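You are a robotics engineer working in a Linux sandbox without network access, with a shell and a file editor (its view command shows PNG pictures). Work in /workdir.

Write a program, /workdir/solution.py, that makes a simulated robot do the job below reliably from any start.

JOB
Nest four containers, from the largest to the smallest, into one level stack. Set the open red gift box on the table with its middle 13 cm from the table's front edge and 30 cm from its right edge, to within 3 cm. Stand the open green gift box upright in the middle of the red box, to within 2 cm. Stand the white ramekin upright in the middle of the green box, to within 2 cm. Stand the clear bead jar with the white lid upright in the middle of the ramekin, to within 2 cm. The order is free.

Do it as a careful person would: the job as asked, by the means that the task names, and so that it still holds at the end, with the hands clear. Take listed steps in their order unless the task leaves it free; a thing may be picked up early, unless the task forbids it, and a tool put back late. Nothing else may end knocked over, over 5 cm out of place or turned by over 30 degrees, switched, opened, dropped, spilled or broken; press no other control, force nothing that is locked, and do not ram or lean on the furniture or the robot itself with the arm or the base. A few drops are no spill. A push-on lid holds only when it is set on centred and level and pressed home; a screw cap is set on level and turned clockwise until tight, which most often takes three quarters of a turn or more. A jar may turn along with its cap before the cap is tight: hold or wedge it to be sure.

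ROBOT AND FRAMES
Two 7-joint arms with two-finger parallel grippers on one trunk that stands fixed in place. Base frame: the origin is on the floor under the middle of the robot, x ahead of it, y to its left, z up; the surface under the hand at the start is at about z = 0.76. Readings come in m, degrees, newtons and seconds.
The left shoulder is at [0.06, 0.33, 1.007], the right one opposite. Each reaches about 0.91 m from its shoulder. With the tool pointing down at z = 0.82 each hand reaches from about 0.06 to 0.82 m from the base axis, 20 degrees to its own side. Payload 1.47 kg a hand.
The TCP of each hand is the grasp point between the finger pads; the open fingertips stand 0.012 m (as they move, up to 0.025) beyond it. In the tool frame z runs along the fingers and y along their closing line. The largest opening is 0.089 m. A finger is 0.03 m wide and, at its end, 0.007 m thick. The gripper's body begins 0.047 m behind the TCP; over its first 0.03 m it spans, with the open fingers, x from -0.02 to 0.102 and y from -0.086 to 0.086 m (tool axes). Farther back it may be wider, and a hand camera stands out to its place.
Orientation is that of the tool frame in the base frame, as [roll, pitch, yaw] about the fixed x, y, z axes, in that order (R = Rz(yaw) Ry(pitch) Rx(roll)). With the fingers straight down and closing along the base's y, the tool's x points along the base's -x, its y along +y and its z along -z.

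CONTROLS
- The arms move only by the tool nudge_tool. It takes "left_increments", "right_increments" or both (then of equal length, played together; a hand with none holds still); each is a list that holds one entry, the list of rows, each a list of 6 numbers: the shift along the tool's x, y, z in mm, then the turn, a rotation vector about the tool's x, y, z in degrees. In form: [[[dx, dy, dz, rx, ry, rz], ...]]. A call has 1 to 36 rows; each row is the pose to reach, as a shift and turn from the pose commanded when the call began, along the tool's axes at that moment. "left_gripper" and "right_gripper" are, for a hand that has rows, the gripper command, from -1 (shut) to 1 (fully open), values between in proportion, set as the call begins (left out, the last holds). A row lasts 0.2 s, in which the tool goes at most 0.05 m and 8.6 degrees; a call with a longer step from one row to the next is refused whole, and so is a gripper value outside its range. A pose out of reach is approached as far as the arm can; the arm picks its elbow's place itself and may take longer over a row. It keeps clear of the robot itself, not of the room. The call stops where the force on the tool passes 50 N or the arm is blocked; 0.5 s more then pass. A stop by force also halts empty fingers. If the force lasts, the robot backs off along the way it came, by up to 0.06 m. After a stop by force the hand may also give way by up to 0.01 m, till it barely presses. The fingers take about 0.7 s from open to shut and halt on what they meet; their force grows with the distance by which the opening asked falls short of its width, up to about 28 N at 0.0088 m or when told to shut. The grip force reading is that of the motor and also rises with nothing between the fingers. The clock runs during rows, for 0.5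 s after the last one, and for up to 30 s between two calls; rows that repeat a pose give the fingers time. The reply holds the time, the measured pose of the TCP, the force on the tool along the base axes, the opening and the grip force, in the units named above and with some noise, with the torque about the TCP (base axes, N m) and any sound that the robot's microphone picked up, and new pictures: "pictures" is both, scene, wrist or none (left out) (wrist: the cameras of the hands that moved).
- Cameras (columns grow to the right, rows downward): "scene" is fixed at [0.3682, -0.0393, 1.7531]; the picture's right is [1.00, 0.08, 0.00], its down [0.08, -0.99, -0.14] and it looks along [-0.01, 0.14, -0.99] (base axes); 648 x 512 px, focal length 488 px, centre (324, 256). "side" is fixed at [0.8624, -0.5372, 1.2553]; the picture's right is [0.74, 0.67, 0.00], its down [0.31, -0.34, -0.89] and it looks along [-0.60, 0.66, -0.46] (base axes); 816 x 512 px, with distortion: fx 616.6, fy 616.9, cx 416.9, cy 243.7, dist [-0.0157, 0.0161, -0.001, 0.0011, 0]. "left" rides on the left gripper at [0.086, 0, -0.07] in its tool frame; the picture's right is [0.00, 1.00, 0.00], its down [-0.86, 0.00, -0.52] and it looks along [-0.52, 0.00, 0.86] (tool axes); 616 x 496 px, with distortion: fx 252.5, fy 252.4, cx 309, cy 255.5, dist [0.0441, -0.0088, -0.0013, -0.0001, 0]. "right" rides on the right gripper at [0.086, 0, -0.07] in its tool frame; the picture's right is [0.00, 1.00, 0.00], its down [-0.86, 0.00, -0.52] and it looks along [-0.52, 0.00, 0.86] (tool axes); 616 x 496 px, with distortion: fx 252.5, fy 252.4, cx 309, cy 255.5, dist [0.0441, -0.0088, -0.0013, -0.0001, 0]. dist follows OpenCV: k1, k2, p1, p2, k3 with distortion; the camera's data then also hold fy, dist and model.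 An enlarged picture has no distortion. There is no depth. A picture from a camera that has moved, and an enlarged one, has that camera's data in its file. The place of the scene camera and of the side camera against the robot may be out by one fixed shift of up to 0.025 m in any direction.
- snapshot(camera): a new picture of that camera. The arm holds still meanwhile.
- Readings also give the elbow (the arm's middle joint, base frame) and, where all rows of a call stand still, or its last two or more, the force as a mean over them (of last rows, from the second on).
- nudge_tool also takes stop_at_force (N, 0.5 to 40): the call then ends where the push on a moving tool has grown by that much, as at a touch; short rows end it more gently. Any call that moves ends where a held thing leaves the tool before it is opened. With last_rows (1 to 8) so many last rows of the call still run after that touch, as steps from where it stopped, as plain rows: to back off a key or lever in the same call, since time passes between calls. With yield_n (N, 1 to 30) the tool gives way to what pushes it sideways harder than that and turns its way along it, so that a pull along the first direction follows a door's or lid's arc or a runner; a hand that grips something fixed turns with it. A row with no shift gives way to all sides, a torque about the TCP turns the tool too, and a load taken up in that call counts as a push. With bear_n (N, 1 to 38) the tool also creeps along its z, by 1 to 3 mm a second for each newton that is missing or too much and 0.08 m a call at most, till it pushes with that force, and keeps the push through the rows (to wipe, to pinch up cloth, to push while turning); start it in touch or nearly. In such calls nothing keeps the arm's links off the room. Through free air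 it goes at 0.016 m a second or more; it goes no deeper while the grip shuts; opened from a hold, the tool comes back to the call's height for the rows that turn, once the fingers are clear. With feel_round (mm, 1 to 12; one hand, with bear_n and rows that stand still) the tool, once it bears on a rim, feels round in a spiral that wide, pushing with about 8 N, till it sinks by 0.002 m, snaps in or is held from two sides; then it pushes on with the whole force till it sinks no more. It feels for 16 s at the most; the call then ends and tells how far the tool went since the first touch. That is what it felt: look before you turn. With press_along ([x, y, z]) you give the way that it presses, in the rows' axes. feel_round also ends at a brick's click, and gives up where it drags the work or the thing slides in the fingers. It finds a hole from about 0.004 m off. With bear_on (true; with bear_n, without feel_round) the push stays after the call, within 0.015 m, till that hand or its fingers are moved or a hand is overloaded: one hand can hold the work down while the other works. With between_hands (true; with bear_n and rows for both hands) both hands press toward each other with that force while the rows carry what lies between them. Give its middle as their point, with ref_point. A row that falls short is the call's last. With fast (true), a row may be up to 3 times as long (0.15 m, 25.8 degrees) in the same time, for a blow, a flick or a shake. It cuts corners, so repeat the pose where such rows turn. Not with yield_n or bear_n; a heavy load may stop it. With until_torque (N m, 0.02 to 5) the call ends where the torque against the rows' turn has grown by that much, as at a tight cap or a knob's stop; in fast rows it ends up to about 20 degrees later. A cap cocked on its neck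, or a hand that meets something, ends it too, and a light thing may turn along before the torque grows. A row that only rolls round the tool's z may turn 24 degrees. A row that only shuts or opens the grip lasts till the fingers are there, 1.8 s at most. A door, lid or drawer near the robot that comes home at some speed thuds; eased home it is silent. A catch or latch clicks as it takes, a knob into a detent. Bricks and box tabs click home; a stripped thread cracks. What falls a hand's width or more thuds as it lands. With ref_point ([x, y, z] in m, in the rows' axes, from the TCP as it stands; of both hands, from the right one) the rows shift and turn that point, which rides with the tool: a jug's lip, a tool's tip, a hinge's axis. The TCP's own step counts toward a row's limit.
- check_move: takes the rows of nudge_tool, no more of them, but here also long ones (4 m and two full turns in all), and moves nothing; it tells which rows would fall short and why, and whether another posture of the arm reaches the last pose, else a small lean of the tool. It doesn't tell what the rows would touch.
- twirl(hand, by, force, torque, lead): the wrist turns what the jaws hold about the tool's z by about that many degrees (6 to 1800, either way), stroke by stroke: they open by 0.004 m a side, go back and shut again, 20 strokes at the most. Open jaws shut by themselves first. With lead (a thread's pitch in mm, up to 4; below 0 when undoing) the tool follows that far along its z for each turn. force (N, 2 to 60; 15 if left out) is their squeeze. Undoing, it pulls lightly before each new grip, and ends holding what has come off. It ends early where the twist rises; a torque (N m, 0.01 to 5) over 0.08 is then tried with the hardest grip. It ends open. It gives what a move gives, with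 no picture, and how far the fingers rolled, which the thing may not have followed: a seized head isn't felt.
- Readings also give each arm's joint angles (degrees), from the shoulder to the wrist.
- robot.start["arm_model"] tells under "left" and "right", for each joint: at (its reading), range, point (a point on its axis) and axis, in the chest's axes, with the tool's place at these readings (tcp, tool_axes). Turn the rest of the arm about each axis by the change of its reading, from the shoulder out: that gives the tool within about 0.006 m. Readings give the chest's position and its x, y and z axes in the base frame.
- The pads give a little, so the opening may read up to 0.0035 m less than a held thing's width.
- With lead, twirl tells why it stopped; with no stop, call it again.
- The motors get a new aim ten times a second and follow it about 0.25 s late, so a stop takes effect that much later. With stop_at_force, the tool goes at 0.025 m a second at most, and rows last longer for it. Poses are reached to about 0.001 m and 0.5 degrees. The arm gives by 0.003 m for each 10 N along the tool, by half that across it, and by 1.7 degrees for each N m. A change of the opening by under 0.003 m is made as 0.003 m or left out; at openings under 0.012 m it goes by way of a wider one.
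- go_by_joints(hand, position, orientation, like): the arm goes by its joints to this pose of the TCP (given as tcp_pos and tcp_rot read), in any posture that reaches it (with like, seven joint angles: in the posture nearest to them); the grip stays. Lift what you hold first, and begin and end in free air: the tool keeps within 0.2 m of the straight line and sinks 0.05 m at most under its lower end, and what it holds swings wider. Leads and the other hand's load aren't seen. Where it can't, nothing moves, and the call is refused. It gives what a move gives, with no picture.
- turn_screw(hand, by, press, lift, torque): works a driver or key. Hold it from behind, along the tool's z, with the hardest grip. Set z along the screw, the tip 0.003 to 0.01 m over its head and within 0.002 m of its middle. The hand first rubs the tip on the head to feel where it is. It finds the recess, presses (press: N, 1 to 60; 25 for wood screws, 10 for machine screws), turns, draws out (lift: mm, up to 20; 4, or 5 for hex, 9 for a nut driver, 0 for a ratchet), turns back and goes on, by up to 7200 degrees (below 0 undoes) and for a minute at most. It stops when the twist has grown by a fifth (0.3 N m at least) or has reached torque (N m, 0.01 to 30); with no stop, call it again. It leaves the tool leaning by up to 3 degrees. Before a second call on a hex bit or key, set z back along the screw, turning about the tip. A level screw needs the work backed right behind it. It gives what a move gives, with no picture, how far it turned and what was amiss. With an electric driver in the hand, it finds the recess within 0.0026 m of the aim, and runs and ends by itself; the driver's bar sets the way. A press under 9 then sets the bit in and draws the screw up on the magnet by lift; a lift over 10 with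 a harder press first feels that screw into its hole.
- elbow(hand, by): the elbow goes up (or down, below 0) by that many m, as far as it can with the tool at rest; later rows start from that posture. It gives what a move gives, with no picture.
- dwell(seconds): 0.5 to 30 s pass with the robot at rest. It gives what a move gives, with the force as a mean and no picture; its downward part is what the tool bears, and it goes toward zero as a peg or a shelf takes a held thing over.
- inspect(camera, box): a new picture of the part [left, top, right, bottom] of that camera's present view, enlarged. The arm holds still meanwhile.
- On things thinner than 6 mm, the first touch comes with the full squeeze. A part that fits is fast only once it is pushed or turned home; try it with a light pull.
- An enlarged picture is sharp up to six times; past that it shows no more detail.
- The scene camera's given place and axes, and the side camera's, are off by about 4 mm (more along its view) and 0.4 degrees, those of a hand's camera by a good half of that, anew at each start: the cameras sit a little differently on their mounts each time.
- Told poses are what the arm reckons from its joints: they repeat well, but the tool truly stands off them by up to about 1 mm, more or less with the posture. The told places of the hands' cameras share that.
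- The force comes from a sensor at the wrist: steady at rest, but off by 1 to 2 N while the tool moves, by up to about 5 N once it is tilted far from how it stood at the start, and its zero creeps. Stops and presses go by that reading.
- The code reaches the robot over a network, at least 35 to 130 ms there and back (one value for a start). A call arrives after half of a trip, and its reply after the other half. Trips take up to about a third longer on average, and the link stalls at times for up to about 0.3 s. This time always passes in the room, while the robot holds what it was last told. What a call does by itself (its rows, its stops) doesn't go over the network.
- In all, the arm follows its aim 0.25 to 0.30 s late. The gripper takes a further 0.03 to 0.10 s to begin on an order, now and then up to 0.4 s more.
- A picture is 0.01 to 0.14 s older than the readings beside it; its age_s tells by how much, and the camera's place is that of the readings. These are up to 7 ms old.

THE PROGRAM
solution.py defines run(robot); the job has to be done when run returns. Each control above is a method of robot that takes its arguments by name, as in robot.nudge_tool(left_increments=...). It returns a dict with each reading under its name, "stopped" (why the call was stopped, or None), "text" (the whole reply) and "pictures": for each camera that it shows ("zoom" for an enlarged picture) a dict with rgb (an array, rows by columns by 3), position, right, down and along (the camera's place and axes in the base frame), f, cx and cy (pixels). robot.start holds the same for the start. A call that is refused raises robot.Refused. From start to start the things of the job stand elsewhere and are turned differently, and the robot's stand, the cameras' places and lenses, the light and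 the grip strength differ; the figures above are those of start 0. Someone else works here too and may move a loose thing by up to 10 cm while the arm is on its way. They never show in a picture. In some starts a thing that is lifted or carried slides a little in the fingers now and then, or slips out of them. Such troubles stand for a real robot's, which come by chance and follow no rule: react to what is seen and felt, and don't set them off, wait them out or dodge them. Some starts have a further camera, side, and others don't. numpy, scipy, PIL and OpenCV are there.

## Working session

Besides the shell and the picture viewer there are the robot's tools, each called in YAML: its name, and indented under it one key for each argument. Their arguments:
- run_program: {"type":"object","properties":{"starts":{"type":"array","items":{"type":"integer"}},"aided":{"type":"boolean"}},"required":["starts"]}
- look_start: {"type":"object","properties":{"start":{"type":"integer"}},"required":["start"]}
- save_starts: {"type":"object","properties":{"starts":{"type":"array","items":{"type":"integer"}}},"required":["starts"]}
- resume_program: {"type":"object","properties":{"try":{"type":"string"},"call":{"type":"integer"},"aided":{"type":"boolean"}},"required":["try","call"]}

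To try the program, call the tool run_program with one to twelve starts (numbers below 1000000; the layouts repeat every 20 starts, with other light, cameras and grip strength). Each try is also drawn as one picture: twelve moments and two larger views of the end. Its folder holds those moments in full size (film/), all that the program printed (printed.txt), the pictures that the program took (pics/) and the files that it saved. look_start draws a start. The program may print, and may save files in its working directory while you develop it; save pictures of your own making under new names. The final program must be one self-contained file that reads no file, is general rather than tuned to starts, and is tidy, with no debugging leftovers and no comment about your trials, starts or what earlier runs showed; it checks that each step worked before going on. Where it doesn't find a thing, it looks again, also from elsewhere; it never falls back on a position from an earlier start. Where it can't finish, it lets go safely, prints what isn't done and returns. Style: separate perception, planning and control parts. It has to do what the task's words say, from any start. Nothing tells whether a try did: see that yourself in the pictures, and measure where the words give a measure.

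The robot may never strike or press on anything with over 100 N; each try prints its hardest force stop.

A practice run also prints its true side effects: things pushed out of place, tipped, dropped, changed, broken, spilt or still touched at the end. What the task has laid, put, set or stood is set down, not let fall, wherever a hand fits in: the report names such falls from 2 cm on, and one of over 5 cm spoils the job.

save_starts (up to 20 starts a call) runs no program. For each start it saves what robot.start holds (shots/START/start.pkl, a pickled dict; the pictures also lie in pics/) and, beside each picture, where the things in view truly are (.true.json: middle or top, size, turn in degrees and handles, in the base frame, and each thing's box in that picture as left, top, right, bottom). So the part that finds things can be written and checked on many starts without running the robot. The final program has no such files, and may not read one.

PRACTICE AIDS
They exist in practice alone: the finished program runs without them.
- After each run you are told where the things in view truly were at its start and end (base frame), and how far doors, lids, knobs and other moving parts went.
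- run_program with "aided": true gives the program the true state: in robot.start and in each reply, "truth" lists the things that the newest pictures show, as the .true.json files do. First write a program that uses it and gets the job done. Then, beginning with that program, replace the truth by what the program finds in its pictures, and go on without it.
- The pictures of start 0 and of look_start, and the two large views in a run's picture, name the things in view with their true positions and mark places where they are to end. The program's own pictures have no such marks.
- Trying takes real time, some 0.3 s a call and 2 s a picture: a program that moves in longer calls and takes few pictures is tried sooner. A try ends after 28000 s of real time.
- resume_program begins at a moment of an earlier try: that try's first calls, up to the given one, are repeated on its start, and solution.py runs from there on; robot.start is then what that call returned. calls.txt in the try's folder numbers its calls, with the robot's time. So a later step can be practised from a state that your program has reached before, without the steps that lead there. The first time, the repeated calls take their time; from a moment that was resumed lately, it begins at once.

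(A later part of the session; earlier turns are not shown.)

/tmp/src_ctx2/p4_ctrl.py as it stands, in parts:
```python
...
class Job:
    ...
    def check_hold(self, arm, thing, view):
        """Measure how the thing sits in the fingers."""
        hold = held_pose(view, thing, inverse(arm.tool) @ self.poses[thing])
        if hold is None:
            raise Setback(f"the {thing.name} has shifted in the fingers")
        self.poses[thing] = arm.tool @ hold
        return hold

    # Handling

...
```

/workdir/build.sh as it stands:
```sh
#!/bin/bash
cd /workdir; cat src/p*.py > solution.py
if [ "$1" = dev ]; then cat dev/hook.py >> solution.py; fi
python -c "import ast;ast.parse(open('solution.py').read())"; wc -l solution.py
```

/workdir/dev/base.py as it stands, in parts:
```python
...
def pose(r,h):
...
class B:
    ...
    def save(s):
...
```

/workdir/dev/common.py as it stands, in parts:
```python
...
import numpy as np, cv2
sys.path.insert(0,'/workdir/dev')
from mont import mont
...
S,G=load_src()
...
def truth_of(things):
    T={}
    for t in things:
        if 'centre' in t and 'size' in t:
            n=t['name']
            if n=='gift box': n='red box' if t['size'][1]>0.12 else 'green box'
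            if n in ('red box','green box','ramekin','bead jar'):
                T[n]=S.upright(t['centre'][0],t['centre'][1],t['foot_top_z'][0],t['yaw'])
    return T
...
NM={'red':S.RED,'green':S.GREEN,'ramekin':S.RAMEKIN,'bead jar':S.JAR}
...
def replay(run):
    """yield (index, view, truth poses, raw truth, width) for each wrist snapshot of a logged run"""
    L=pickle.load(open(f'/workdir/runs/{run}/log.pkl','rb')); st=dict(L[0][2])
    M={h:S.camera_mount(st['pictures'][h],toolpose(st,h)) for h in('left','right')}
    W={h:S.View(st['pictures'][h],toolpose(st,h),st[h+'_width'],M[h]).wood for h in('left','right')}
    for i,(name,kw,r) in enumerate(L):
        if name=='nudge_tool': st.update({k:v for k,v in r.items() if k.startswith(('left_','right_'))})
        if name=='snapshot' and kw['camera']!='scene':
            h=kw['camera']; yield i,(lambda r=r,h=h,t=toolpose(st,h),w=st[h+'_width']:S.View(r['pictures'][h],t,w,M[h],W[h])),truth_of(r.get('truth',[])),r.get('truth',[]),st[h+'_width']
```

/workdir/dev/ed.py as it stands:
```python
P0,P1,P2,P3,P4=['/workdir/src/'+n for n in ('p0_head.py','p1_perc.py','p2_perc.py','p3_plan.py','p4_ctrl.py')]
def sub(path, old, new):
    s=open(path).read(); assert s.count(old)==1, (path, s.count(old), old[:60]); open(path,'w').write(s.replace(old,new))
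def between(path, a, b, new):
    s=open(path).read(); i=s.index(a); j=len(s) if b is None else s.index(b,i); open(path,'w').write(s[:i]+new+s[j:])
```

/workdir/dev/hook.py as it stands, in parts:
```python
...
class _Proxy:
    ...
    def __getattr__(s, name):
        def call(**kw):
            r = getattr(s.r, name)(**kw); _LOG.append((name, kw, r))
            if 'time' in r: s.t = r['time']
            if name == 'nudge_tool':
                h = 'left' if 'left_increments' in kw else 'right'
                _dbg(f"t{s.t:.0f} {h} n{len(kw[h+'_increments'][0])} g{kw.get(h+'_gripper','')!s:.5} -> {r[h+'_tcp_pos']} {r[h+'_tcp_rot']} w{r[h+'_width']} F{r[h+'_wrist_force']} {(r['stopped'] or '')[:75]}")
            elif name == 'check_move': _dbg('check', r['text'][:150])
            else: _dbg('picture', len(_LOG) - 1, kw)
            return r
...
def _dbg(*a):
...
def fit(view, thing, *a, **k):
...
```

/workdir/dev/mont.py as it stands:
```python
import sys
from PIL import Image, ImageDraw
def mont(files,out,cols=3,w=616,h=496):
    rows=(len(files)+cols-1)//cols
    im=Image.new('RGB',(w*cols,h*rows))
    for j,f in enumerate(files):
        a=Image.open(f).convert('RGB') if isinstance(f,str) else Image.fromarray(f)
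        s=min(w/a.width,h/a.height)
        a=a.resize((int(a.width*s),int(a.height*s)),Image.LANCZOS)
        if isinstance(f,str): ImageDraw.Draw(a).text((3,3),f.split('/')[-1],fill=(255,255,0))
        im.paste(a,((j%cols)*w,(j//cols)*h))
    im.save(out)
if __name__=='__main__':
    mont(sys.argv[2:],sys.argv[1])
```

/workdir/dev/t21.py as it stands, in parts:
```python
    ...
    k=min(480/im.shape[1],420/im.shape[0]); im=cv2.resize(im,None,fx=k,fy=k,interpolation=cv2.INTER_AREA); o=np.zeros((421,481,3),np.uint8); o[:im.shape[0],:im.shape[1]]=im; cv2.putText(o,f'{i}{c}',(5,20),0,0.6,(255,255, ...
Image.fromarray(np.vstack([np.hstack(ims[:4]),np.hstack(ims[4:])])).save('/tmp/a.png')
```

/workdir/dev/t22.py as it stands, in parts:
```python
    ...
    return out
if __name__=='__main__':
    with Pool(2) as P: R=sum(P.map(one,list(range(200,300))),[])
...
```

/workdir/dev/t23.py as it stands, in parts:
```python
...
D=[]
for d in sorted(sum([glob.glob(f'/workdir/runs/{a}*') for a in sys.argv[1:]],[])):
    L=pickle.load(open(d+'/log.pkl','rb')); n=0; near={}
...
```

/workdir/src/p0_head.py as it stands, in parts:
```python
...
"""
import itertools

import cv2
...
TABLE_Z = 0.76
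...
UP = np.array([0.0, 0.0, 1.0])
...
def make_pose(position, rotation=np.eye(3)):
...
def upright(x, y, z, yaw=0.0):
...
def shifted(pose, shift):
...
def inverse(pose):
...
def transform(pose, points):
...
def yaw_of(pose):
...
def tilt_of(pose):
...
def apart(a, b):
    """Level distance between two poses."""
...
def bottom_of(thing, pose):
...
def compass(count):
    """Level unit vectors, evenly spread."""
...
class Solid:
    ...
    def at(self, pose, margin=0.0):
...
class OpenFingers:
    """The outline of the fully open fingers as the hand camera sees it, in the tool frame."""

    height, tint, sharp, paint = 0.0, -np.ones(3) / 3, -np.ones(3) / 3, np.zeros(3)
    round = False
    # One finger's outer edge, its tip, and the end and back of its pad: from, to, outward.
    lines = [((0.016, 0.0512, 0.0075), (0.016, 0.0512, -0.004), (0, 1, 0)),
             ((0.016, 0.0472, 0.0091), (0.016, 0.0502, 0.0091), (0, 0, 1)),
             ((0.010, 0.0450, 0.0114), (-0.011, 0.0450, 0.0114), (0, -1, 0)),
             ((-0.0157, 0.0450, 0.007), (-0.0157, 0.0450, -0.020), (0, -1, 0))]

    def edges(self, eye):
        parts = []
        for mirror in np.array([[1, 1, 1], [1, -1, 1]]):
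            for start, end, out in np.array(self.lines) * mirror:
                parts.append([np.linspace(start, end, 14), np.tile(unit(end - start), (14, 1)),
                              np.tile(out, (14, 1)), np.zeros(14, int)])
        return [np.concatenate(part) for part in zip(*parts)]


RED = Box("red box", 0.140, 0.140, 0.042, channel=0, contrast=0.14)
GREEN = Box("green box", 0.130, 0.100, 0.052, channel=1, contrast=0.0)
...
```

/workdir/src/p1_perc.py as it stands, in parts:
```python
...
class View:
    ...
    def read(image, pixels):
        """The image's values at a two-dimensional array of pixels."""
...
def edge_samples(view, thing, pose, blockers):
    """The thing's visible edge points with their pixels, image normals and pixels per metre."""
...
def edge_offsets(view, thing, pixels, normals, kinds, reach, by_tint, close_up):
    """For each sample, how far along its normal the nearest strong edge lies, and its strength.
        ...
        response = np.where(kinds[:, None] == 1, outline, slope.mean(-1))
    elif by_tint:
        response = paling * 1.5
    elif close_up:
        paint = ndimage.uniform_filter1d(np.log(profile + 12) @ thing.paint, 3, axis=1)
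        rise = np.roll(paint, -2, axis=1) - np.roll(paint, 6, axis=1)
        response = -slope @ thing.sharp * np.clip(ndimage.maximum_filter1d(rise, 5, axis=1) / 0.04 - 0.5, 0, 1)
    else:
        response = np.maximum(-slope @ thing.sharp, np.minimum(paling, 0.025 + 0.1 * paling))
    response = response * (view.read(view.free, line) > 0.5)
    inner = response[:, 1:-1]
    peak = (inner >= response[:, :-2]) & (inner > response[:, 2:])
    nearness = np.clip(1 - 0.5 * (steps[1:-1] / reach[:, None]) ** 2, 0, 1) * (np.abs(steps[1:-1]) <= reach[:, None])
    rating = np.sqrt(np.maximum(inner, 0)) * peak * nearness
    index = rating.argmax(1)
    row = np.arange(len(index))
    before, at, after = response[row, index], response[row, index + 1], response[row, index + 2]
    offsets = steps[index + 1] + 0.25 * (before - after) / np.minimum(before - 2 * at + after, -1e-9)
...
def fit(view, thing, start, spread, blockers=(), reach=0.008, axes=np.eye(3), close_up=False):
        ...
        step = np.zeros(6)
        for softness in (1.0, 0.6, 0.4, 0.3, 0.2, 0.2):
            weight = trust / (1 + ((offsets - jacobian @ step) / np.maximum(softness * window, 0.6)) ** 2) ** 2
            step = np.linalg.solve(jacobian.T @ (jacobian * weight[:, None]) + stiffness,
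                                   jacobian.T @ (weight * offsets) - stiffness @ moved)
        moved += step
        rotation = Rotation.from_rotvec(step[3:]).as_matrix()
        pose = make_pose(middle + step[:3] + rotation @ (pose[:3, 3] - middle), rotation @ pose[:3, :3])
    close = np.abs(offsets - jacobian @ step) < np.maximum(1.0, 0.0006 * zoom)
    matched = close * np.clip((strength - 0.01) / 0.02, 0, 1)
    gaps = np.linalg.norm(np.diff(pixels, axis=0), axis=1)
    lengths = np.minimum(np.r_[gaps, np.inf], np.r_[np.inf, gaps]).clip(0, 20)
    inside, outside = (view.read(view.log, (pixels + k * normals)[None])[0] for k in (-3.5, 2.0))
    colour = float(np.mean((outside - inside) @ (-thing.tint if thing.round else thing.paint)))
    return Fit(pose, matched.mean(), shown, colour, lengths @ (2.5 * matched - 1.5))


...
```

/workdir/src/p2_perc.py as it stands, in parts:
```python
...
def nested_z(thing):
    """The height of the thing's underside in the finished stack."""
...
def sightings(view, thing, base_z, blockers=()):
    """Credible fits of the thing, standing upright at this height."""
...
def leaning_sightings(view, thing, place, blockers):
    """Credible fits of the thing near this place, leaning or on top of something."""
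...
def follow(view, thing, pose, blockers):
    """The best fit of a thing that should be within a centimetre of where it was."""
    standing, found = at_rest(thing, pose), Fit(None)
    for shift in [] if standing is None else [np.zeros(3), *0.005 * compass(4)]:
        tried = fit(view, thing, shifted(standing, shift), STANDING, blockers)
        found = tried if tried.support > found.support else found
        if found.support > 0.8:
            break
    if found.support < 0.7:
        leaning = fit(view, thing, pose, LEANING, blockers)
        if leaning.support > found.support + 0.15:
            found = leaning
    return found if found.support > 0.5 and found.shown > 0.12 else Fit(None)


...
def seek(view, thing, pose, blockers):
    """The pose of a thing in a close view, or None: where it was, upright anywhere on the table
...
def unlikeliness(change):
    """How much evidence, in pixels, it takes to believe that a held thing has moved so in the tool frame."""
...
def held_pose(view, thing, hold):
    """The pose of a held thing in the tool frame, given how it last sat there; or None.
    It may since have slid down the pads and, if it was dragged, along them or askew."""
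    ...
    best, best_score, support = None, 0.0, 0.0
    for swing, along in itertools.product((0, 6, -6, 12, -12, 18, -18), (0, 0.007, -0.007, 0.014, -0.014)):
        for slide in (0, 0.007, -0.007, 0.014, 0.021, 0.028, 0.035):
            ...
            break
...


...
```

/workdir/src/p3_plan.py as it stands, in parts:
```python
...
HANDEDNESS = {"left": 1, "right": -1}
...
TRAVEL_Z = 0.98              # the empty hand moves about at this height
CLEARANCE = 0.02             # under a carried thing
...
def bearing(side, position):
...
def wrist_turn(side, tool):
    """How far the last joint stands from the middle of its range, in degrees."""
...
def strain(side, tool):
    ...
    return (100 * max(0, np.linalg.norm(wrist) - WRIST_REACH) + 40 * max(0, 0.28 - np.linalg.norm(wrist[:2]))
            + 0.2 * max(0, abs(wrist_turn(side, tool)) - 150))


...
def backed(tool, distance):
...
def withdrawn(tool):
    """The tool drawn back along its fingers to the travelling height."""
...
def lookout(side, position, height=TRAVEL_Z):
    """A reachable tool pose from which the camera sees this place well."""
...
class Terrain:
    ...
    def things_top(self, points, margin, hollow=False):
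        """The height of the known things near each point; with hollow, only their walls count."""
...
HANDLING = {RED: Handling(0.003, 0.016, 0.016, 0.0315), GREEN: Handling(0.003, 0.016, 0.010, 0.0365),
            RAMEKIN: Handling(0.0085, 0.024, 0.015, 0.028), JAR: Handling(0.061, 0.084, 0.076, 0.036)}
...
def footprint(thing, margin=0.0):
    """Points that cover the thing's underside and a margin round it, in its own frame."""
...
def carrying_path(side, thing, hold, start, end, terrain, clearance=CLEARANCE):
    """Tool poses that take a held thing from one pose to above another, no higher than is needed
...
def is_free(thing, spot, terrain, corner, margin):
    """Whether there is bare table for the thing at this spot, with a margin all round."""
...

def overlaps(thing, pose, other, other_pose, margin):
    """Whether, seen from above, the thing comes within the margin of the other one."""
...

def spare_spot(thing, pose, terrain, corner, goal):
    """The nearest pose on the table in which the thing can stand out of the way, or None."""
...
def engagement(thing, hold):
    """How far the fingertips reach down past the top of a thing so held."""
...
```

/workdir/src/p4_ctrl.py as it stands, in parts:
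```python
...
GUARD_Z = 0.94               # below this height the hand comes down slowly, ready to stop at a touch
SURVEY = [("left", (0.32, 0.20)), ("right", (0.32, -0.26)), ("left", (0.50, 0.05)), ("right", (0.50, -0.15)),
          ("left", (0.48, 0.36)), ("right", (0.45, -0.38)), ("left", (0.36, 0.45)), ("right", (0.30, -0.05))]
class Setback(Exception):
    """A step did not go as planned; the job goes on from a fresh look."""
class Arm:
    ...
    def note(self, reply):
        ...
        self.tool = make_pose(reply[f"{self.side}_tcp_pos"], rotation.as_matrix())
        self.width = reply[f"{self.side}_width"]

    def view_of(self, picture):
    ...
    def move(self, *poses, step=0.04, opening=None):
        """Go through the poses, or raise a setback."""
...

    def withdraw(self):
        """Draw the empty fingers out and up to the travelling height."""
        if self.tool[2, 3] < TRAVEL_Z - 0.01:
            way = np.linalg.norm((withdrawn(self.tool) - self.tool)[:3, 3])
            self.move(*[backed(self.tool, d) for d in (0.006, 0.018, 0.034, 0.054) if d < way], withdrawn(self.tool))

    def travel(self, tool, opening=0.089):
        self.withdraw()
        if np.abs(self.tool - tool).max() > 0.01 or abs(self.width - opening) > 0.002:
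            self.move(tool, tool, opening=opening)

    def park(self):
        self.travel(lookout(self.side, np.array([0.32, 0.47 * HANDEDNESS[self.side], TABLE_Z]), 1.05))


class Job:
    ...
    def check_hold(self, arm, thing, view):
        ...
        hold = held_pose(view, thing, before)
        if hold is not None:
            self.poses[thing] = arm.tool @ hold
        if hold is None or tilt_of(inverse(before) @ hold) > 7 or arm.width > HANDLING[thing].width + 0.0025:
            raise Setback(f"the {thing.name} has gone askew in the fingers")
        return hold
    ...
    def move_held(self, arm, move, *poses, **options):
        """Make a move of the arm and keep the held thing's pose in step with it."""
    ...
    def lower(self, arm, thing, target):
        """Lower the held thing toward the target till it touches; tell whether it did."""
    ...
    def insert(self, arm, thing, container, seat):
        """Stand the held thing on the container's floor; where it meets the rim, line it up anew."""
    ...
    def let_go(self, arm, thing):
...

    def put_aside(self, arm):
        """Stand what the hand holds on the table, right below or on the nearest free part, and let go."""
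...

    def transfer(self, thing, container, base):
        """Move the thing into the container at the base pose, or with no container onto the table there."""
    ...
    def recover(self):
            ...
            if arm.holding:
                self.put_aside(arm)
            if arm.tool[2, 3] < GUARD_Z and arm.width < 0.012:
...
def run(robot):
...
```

```bash
cd /workdir/dev; cat > /tmp/e4.py <<'E'
import sys; sys.path.insert(0,'/workdir/dev')
from ed import *
# posture
sub(P4,'''SURVEY = [''','''CLEAR_Z = 0.885              # above this height the fingers are out of the stack
PARKED = [15, -40, -31, 132, -20, 84, -159]      # joint angles that leave the shoulder room to turn both ways
SURVEY = [''')
sub(P4,'''        self.width = reply[f"{self.side}_width"]
''','''        self.width, self.joints = reply[f"{self.side}_width"], reply[f"{self.side}_joint angles"]
''')
between(P4,'    def withdraw(self):','    def travel(self','''    def withdraw(self):
        """Draw the empty fingers out and up to the travelling height; at a limit of the arm, toward its side."""
        if self.tool[2, 3] > TRAVEL_Z - 0.01:
            return
        way = np.linalg.norm((withdrawn(self.tool) - self.tool)[:3, 3])
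        try:
            self.move(*[backed(self.tool, d) for d in (0.006, 0.018, 0.034, 0.054) if d < way], withdrawn(self.tool))
        except Setback:
            if self.tool[2, 3] < CLEAR_Z:
                raise
            self.move(shifted(withdrawn(self.tool), [0, 0.08 * HANDEDNESS[self.side], 0]))

''')
sub(P4,'''        self.travel(lookout(self.side, np.array([0.32, 0.47 * HANDEDNESS[self.side], TABLE_Z]), 1.05))
''','''        """Go out of the other arm's way, and there unwind the shoulder if it has turned far."""
        tool = lookout(self.side, np.array([0.32, 0.47 * HANDEDNESS[self.side], TABLE_Z]), 1.05)
        self.travel(tool)
        if abs(self.joints[0] - PARKED[0]) > 25:
            angles = Rotation.from_matrix(tool[:3, :3]).as_euler("xyz", degrees=True)
            with contextlib.suppress(self.robot.Refused):
                self.note(self.robot.go_by_joints(hand=self.side, position=tool[:3, 3].tolist(),
                                                  orientation=angles.tolist(), like=PARKED))
''')
sub(P0,'import itertools\n','import contextlib\nimport itertools\n')
sub(P3,'''            + 0.2 * max(0, abs(wrist_turn(side, tool)) - 150))''','''            + 0.2 * max(0, abs(wrist_turn(side, tool)) - 150)
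            + 0.02 * max(0, -HANDEDNESS[side] * bearing(side, tool[:3, 3]) - 45))''')
sub('/workdir/dev/hook.py',"""            elif name == 'check_move'""","""            elif name == 'go_by_joints': _dbg(f"t{s.t:.0f} JOINTS", kw['hand'], r[kw['hand']+'_joint angles'], r[kw['hand']+'_tcp_pos'], r['stopped'])
            elif name == 'check_move'""")
sub('/workdir/dev/hook.py',"""F{r[h+'_wrist_force']} {""","""F{r[h+'_wrist_force']} j{r[h+'_joint angles'][0]:.0f} {'SHORT ' if 'out of reach' in r['text'] else ''}{""")
sub('/workdir/dev/common.py',"if name=='nudge_tool': st.update","if name in('nudge_tool','go_by_joints'): st.update")
E
grep -q PARKED ../src/p4_ctrl.py || python /tmp/e4.py
cat > t24.py <<'E'
# true and false supports of box fits in logged wrist views
from common import *
from multiprocessing import Pool
runs=sorted(os.path.basename(d) for a in sys.argv[1:] for d in glob.glob(f'/workdir/runs/{a}*'))
def job(run):
    out=[]
    for i,mk,T,raw,w in replay(run):
        if any(t.get('tilt',0)>3 for t in raw if t['name']=='gift box' and 'centre' in t): continue
        v=None
        for th in (S.RED,S.GREEN):
            if th.name not in T or T[th.name][2,3]>0.77: continue
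            v=v or mk()
            if S.apart(T[th.name],v.tool)>0.13: continue
            B=[o.solid.at(T[o.name],0.002) for o in S.THINGS if o is not th and o.name in T]
            f=S.fit(v,th,T[th.name],S.STANDING,B)
            if f.shown<0.2: continue
            bad=(0,0,0)
            for d in S.compass(4):
                for r in (0.012,0.02,0.03,0.045):
                    g=S.fit(v,th,T[th.name]@S.make_pose(d*r),S.STANDING,B)
                    if S.apart(g.pose,T[th.name])>0.005 and g.shown>0.12: bad=max(bad,(round(g.support,2),round(g.shown,2),round(S.apart(g.pose,T[th.name])*1000)))
            nested=S.apart(T.get('red box',np.eye(4)),T.get('green box',np.eye(4)))<0.02
            out.append((th.name+(' nested' if nested else ''),'high' if v.tool[2,3]>0.95 else 'low',round(f.support,2),round(f.shown,2),bad,run[-6:],i,round(S.apart(f.pose,T[th.name])*1000,1)))
    return out
if __name__=='__main__':
    cv2.setNumThreads(1)
    with Pool(2) as p: out=sum(p.map(job,runs),[])
    for k in sorted({o[:2] for o in out}):
        O=[o[2:] for o in out if o[:2]==k]; print(k,len(O),'true pct',np.percentile([o[0] for o in O],[0,5,50]).round(2),'false pct',np.percentile([o[2][0] for o in O],[50,95,100]).round(2),'err',np.percentile([o[-1] for o in O],[50,100]),'false>=true',sum(o[2][0]>=o[0] for o in O), 'worst',min(O)[3:5],max(O,key=lambda o:o[2])[2:5])
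E
time OMP_NUM_THREADS=1 python t24.py 015 009_start2 | sed 's/np.float[0-9]*//g; s/[()]//g'
```

```text
'green box', 'high' 40 true pct [0.76 0.94 0.99] false pct [0.61 0.79 0.88] err [0.7 2.9] false>=true 0 worst 'tart23', 24 0.88, 1.0, 15, 'art237', 51
'green box', 'low' 46 true pct [0.76 0.89 0.98] false pct [0.63 0.86 0.91] err [0.5 1.4] false>=true 0 worst 'tart22', 41 0.91, 0.28, 11, 'tart27', 35
'green box nested', 'high' 57 true pct [0.69 0.71 0.77] false pct [0.73 0.81 0.87] err [0.9 2.4] false>=true 15 worst 'art245', 69 0.87, 1.0, 25, 'art247', 48
'green box nested', 'low' 47 true pct [0.77 0.87 0.98] false pct [0.84 0.92 1.  ] err [1. 3.] false>=true 2 worst 'art247', 86 1.0, 0.26, 27, 'tart27', 63
'red box', 'high' 60 true pct [0.89 0.94 1.  ] false pct [0.67 0.7  0.72] err [0.85 2.1 ] false>=true 0 worst 'art235', 10 0.72, 1.0, 19, 'tart23', 3
'red box', 'low' 43 true pct [0.82 0.89 0.98] false pct [0.67 0.87 0.94] err [0.4 1. ] false>=true 0 worst 'art237', 17 0.94, 0.41, 8, 'art234', 18
'red box nested', 'high' 57 true pct [0.43 0.47 0.73] false pct [0.5  0.6  0.64] err [1.1 2.5] false>=true 2 worst 'art247', 48 0.64, 0.99, 15, 'tart27', 71
'red box nested', 'low' 64 true pct [0.61 0.75 0.93] false pct [0.82 1.   1.  ] err [0.9 3.5] false>=true 19 worst 'tart24', 63 1.0, 0.33, 13, 'art287', 71
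real	0m56.125s
user	1m35.518s
sys	0m2.623s
```

```bash
cd /workdir/dev; cat > /tmp/e5.py <<'E'
import sys; sys.path.insert(0,'/workdir/dev')
from ed import *
sub(P1,'''        response = np.maximum(-slope @ thing.sharp, np.minimum(paling, 0.025 + 0.1 * paling))
''','''        tinted = np.clip(ndimage.maximum_filter1d(paling, 5, axis=1) / 0.01 - 0.5, 0, 1)
        response = np.maximum(-slope @ thing.sharp * tinted, np.minimum(paling, 0.025 + 0.1 * paling))
''')
sub(P0,"""    height, tint, sharp, paint = 0.0, -np.ones(3) / 3, -np.ones(3) / 3, np.zeros(3)""","""    height, tint, sharp, paint = 0.0, -np.ones(3) / 3, -np.ones(3) / 3, np.zeros(3)""")
E
grep -q tinted ../src/p1_perc.py || python /tmp/e5.py
OMP_NUM_THREADS=1 python t24.py 015 009_start2 | sed 's/np.float[0-9]*//g; s/[()]//g'
cat > t25.py <<'E'
from common import *
from PIL import Image
ims=[]
for a in sys.argv[1:]:
  run,idx,n=a.split(':'); th=S.NM[n] if hasattr(S,'NM') else NM[n]
  for i,mk,T,raw,w in replay(run):
    if i!=int(idx): continue
    v=mk(); B=[o.solid.at(T[o.name],0.002) for o in S.THINGS if o is not th and o.name in T]
    f=S.fit(v,th,T[th.name],S.STANDING,B)
    pts,pix,n,k,sh=S.edge_samples(v,th,f.pose,B)
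    zoom=v.focal[0]/((pts-v.eye)@v.axes[2]); off,st=S.edge_offsets(v,th,pix,n,k,np.clip(0.0015*zoom,2.5,30),False,False)
    z=3; im=cv2.resize(v.rgb.astype(np.uint8),None,fx=z,fy=z,interpolation=cv2.INTER_CUBIC)
    for p,nn,o,t in zip(pix,n,off,st):
        col=(0,255,255) if abs(o)<1 and t>0.025 else ((255,0,0) if t>0.025 else (255,0,255))
        cv2.circle(im,tuple(np.round(((p-nn*5+0.5)*z-0.5)).astype(int)),2,col,-1)
    lo=np.maximum(pix.min(0)*z-90,0).astype(int); hi=(pix.max(0)*z+90).astype(int); im=im[lo[1]:hi[1],lo[0]:hi[0]]
    k=min(600/im.shape[1],520/im.shape[0]); im=cv2.resize(im,None,fx=k,fy=k,interpolation=cv2.INTER_AREA); o=np.zeros((521,601,3),np.uint8); o[:im.shape[0],:im.shape[1]]=im; cv2.putText(o,f'{a} {f.support:.2f}',(5,20),0,0.6,(255,255,0),2); ims.append(o)
Image.fromarray(np.hstack(ims)).save('/tmp/a.png')
E
python t25.py 015_start245:69:green 015_start247:48:red 015_start247:48:green
```

```text
'green box', 'high' 40 true pct [0.76 0.94 0.99] false pct [0.47 0.63 0.69] err [0.7 2.9] false>=true 0 worst 'tart23', 24 0.69, 1.0, 17, 'art237', 45
'green box', 'low' 46 true pct [0.77 0.88 0.98] false pct [0.58 0.75 0.86] err [0.5 1.4] false>=true 0 worst 'tart22', 41 0.86, 0.51, 25, 'art237', 58
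'green box nested', 'high' 57 true pct [0.69 0.71 0.78] false pct [0.71 0.77 0.82] err [1.  2.4] false>=true 5 worst 'art245', 69 0.82, 0.85, 18, 'tart28', 91
'green box nested', 'low' 47 true pct [0.77 0.87 0.99] false pct [0.8  0.91 0.94] err [1. 3.] false>=true 0 worst 'art247', 86 0.94, 0.39, 8, 'art287', 71
'red box', 'high' 60 true pct [0.89 0.94 1.  ] false pct [0.52 0.7  0.72] err [0.85 2.1 ] false>=true 0 worst 'art235', 10 0.72, 1.0, 7, 'art245', 3
'red box', 'low' 43 true pct [0.82 0.89 0.98] false pct [0.6  0.7  0.73] err [0.4 1. ] false>=true 0 worst 'art237', 17 0.73, 0.15, 12, 'tart21', 17
'red box nested', 'high' 57 true pct [0.43 0.47 0.73] false pct [0.45 0.53 0.64] err [1.1 2.5] false>=true 1 worst 'art247', 48 0.64, 0.95, 16, 'tart22', 77
'red box nested', 'low' 64 true pct [0.61 0.72 0.93] false pct [0.76 0.97 0.98] err [0.9 3.5] false>=true 12 worst 'tart24', 63 0.98, 0.42, 6, 'tart22', 50
```

View /tmp/a.png

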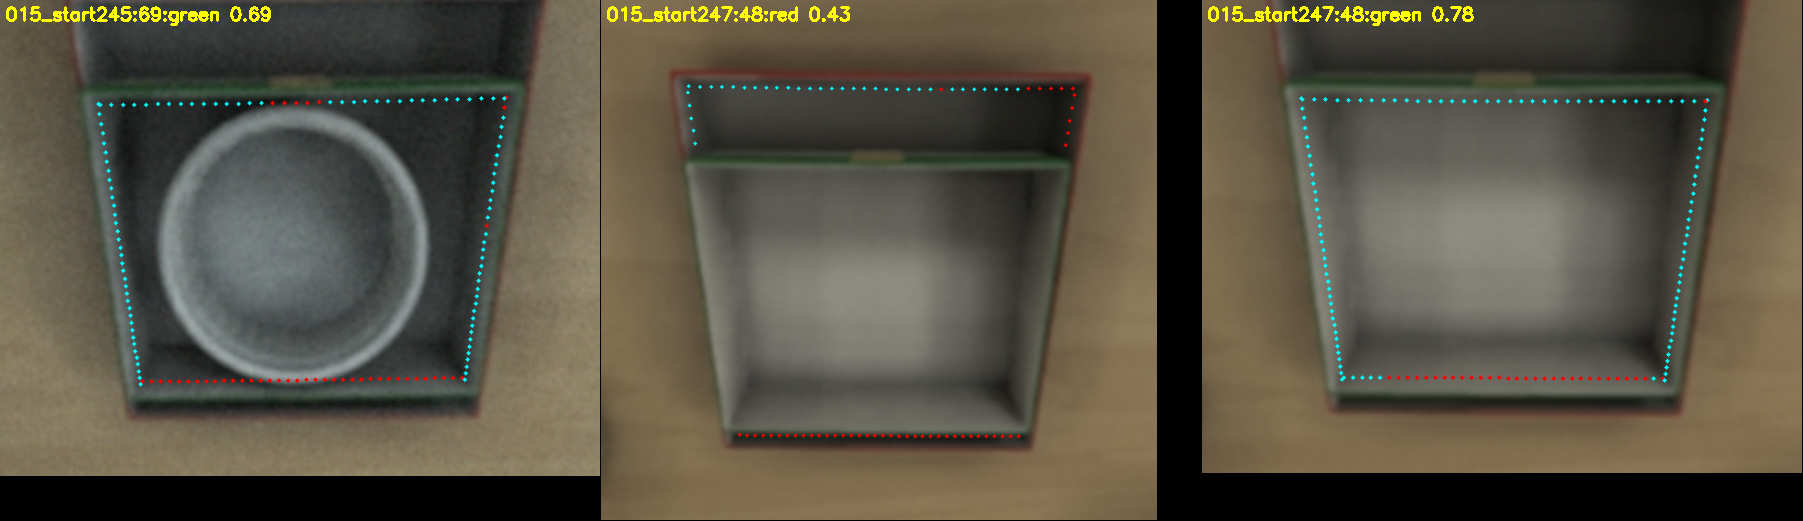

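```bash
cd /workdir/dev; python - <<'E'
import sys; sys.path.insert(0,'/workdir/dev')
from ed import *
if 'np.maximum(1.0, 0.0006 * zoom)' in open(P1).read():
    sub(P1,'np.maximum(1.0, 0.0006 * zoom)','np.maximum(1.6 if thing in (RED, GREEN) else 1.0, 0.0006 * zoom)')
E
OMP_NUM_THREADS=1 python t24.py 015 009_start2 | sed 's/np.float[0-9]*//g; s/[()]//g'
```

```text
'green box', 'high' 40 true pct [0.94 0.96 1.  ] false pct [0.47 0.64 0.69] err [0.7 2.9] false>=true 0 worst 'tart23', 24 0.69, 1.0, 17, 'art237', 45
'green box', 'low' 46 true pct [0.88 0.93 0.99] false pct [0.58 0.75 0.88] err [0.5 1.4] false>=true 0 worst 'art261', 35 0.88, 0.51, 25, 'art237', 58
'green box nested', 'high' 57 true pct [0.72 0.78 0.94] false pct [0.73 0.8  0.83] err [1.  2.4] false>=true 1 worst 'art261', 71 0.83, 0.85, 18, 'tart28', 91
'green box nested', 'low' 47 true pct [0.79 0.95 1.  ] false pct [0.82 0.92 0.94] err [1. 3.] false>=true 0 worst 'tart21', 65 0.94, 0.39, 8, 'art287', 71
'red box', 'high' 60 true pct [0.99 0.99 1.  ] false pct [0.53 0.72 0.74] err [0.85 2.1 ] false>=true 0 worst 'tart22', 18 0.74, 1.0, 8, 'tart25', 3
'red box', 'low' 43 true pct [0.82 0.89 1.  ] false pct [0.6  0.7  0.73] err [0.4 1. ] false>=true 0 worst 'art237', 17 0.73, 0.15, 12, 'tart21', 17
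'red box nested', 'high' 57 true pct [0.52 0.57 0.91] false pct [0.51 0.57 0.69] err [1.1 2.5] false>=true 0 worst 'tart29', 48 0.69, 0.95, 16, 'tart22', 77
'red box nested', 'low' 64 true pct [0.62 0.72 0.98] false pct [0.78 0.98 1.  ] err [0.9 3.5] false>=true 7 worst 'tart24', 63 1.0, 0.24, 25, 'art245', 86
```

```bash
cd /workdir/dev; cat > /tmp/e6.py <<'E'
import sys; sys.path.insert(0,'/workdir/dev')
from ed import *
sub(P2,'''        if found.support > 0.8:
            break
    if found.support < 0.7:
        leaning''','''        if found.support > 0.9:
            break
    if found.support < 0.7:
        leaning''')
sub(P2,'''    if found.support < 0.7:
        upright_fits = [f for z in {TABLE_Z, nested_z(thing)} for f in sightings(view, thing, z, blockers)]
        found = max([found] + upright_fits, key=lambda f: f.merit)
    if found.support < 0.6:
        found = max([found] + leaning_sightings(view, thing, pose[:3, 3], blockers), key=lambda f: f.evidence)
''','''    if found.support < 0.9:
        elsewhere = [f for z in {TABLE_Z, nested_z(thing)} for f in sightings(view, thing, z, blockers)]
        found = max([found] + [f for f in elsewhere if f.merit > found.merit + 0.05], key=lambda f: f.merit)
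    if found.support < 0.7:
        leaning = leaning_sightings(view, thing, pose[:3, 3], blockers)
        found = max([found] + [f for f in leaning if f.support > found.support + 0.1], key=lambda f: f.evidence)
''')
sub(P2,'''    for swing, along in itertools.product((0, 6, -6, 12, -12, 18, -18), (0, 0.007, -0.007, 0.014, -0.014)):''',
'''    for swing, along in itertools.product(sorted(range(-42, 43, 6), key=abs), (0, 0.007, -0.007, 0.014, -0.014)):''')
E
grep -q "range(-42" ../src/p2_perc.py || python /tmp/e6.py; python summ.py 015 009 | cut -d'|' -f1 | tr '\n' ';'; echo; OMP_NUM_THREADS=1 python - <<'E'
from common import *
for i,mk,T,raw,w in replay('015_start237'):
    if i==61: v=mk(); h0=S.held_pose(v,S.GREEN,S.inverse(v.tool)@T['green box'])
    if i==63:
        v=mk(); t0=time.time(); h=S.held_pose(v,S.GREEN,h0); p=v.tool@h; print(time.time()-t0,h[:3,3],S.transform(p,S.UP*0.026),S.tilt_of(p),S.bottom_of(S.GREEN,p),S.engagement(S.GREEN,h))
        f=S.fit(v,S.GREEN,p,[0.0015, 0.0007, 0.008, 0.6, 0.8, 0.6],reach=0.005,axes=v.tool[:3,:3],close_up=True); print(f.support,f.shown,f.evidence,S.unlikeliness(h@S.inverse(h0)))
    if i in(45,51):
        v=mk(); print(S.seek(v,S.GREEN,S.upright(0.3432,0.047 if i==51 else 0.038,0.76,90),[S.RED.solid.at(T['red box'],0.002)])[:3,3])
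E
```

```text
009_start20 stops 4 t:red0.56 s:gre0.75 t:gre0.71 ;009_start21 stops 4 s:gre0.75 t:gre0.71 ;009_start22 stops 4 s:gre0.75 t:gre0.71 s:bea0.75 ;009_start23 stops 0  ;009_start24 stops 4 t:gre0.72 ;009_start25 stops 4 t:red0.51 t:gre0.75 ;009_start26 stops 4 t:red0.70 s:gre0.72 t:gre0.64 t:bea0.78 ;009_start27 stops 4 t:red0.51 t:gre0.72 ;009_start28 stops 4 t:red0.61 t:gre0.79 ;009_start29 stops 4 t:gre0.68 ;009_start30 stops 4 t:red0.52 t:gre0.77 ;009_start31 stops 4 s:gre0.73 t:gre0.70 s:bea0.76 t:bea0.76 ;015_start23 stops 1  ;015_start234 stops 4 t:red0.79 s:gre0.75 t:gre0.71 ;015_start235 stops 4 s:gre0.74 t:gre0.74 ;015_start237 stops 3 s:gre0.71 ;015_start240 stops 4 t:red0.76 s:gre0.75 t:gre0.74 ;015_start245 stops 4 s:gre0.78 t:gre0.77 ;015_start247 stops 4 s:gre0.78 t:gre0.74 ;015_start253 stops 4 t:red0.76 s:gre0.75 t:gre0.71 ;015_start261 stops 4 t:red0.79 t:gre0.72 ;015_start276 stops 4 s:gre0.77 t:gre0.73 s:bea0.77 t:bea0.76 ;015_start277 stops 4 t:red0.73 s:gre0.74 t:gre0.74 ;015_start287 stops 4 t:red0.77 t:gre0.74 ;
[0.34323107 0.0644254  0.76007929]
[0.3436013  0.06454945 0.76014864]
6.447786569595337 [-0.00994244  0.04939489  0.06380726] [ 0.3274866  -0.10120596  0.81900641] 30.400686160662367 0.7628213365476422 0.011650838804411076
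1.0 0.6458333333333334 658.2429472605086 201.95560396318805
```

```bash
cd /workdir/dev; cat > /tmp/e7.py <<'E'
import sys; sys.path.insert(0,'/workdir/dev')
from ed import *
sub(P4,'''        if hold is not None:
            self.poses[thing] = arm.tool @ hold
        if hold is None or tilt_of(inverse(before) @ hold) > 7 or arm.width > HANDLING[thing].width + 0.0025:
''','''        if hold is None:
            self.let_down(arm, thing)
            raise Setback(f"it can't be seen how the {thing.name} sits in the fingers")
        self.poses[thing] = arm.tool @ hold
        if tilt_of(inverse(before) @ hold) > 7 or arm.width > HANDLING[thing].width + 0.0025:
''')
between(P4,'    def put_aside(self, arm):','    def transfer(','''    def let_down(self, arm, thing):
        """Lower the held thing as it hangs till it touches, and let go."""
        self.move_held(arm, arm.feel, shifted(arm.tool, UP * (TABLE_Z + 0.03 - arm.tool[2, 3])), force=4.0)
        self.let_go(arm, thing)

    def put_aside(self, arm, thing):
        """Stand the held thing on the table, right below or on the nearest free part, and let go.
        A box that has caught in something is not dragged out, but left there to be gripped anew."""
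        pose, terrain = self.poses[thing], self.terrain(thing)
        spot = upright(*pose[:2, 3], TABLE_Z, yaw_of(pose))
        if not is_free(thing, spot, terrain, self.corner, 0.004):
            spot = None if is_caught(thing, pose, terrain) else spare_spot(thing, pose, terrain, self.corner, self.goal)
            if spot is None:
                self.let_down(arm, thing)
                return
            path = carrying_path(arm.side, thing, inverse(arm.tool) @ pose, pose, spot, terrain, 1.5 * CLEARANCE)
            self.move_held(arm, arm.move, *path, step=0.03)
        self.lower(arm, thing, spot)
        self.let_go(arm, thing)

''')
sub(P4,'self.put_aside(arm)','self.put_aside(arm, arm.holding)')
sub(P3,'''def overlaps(''','''def is_caught(thing, pose, terrain):
    """Whether a held box reaches down to one of the other things, or into it."""
    below = transform(pose, footprint(thing, 0.004))
    return not thing.round and bottom_of(thing, pose) < terrain.things_top(below, 0.0).max() + 0.003


def overlaps(''')
E
grep -q "def let_down" ../src/p4_ctrl.py || python /tmp/e7.py; cd ..; ./build.sh dev
```

```text
1512 solution.py
```

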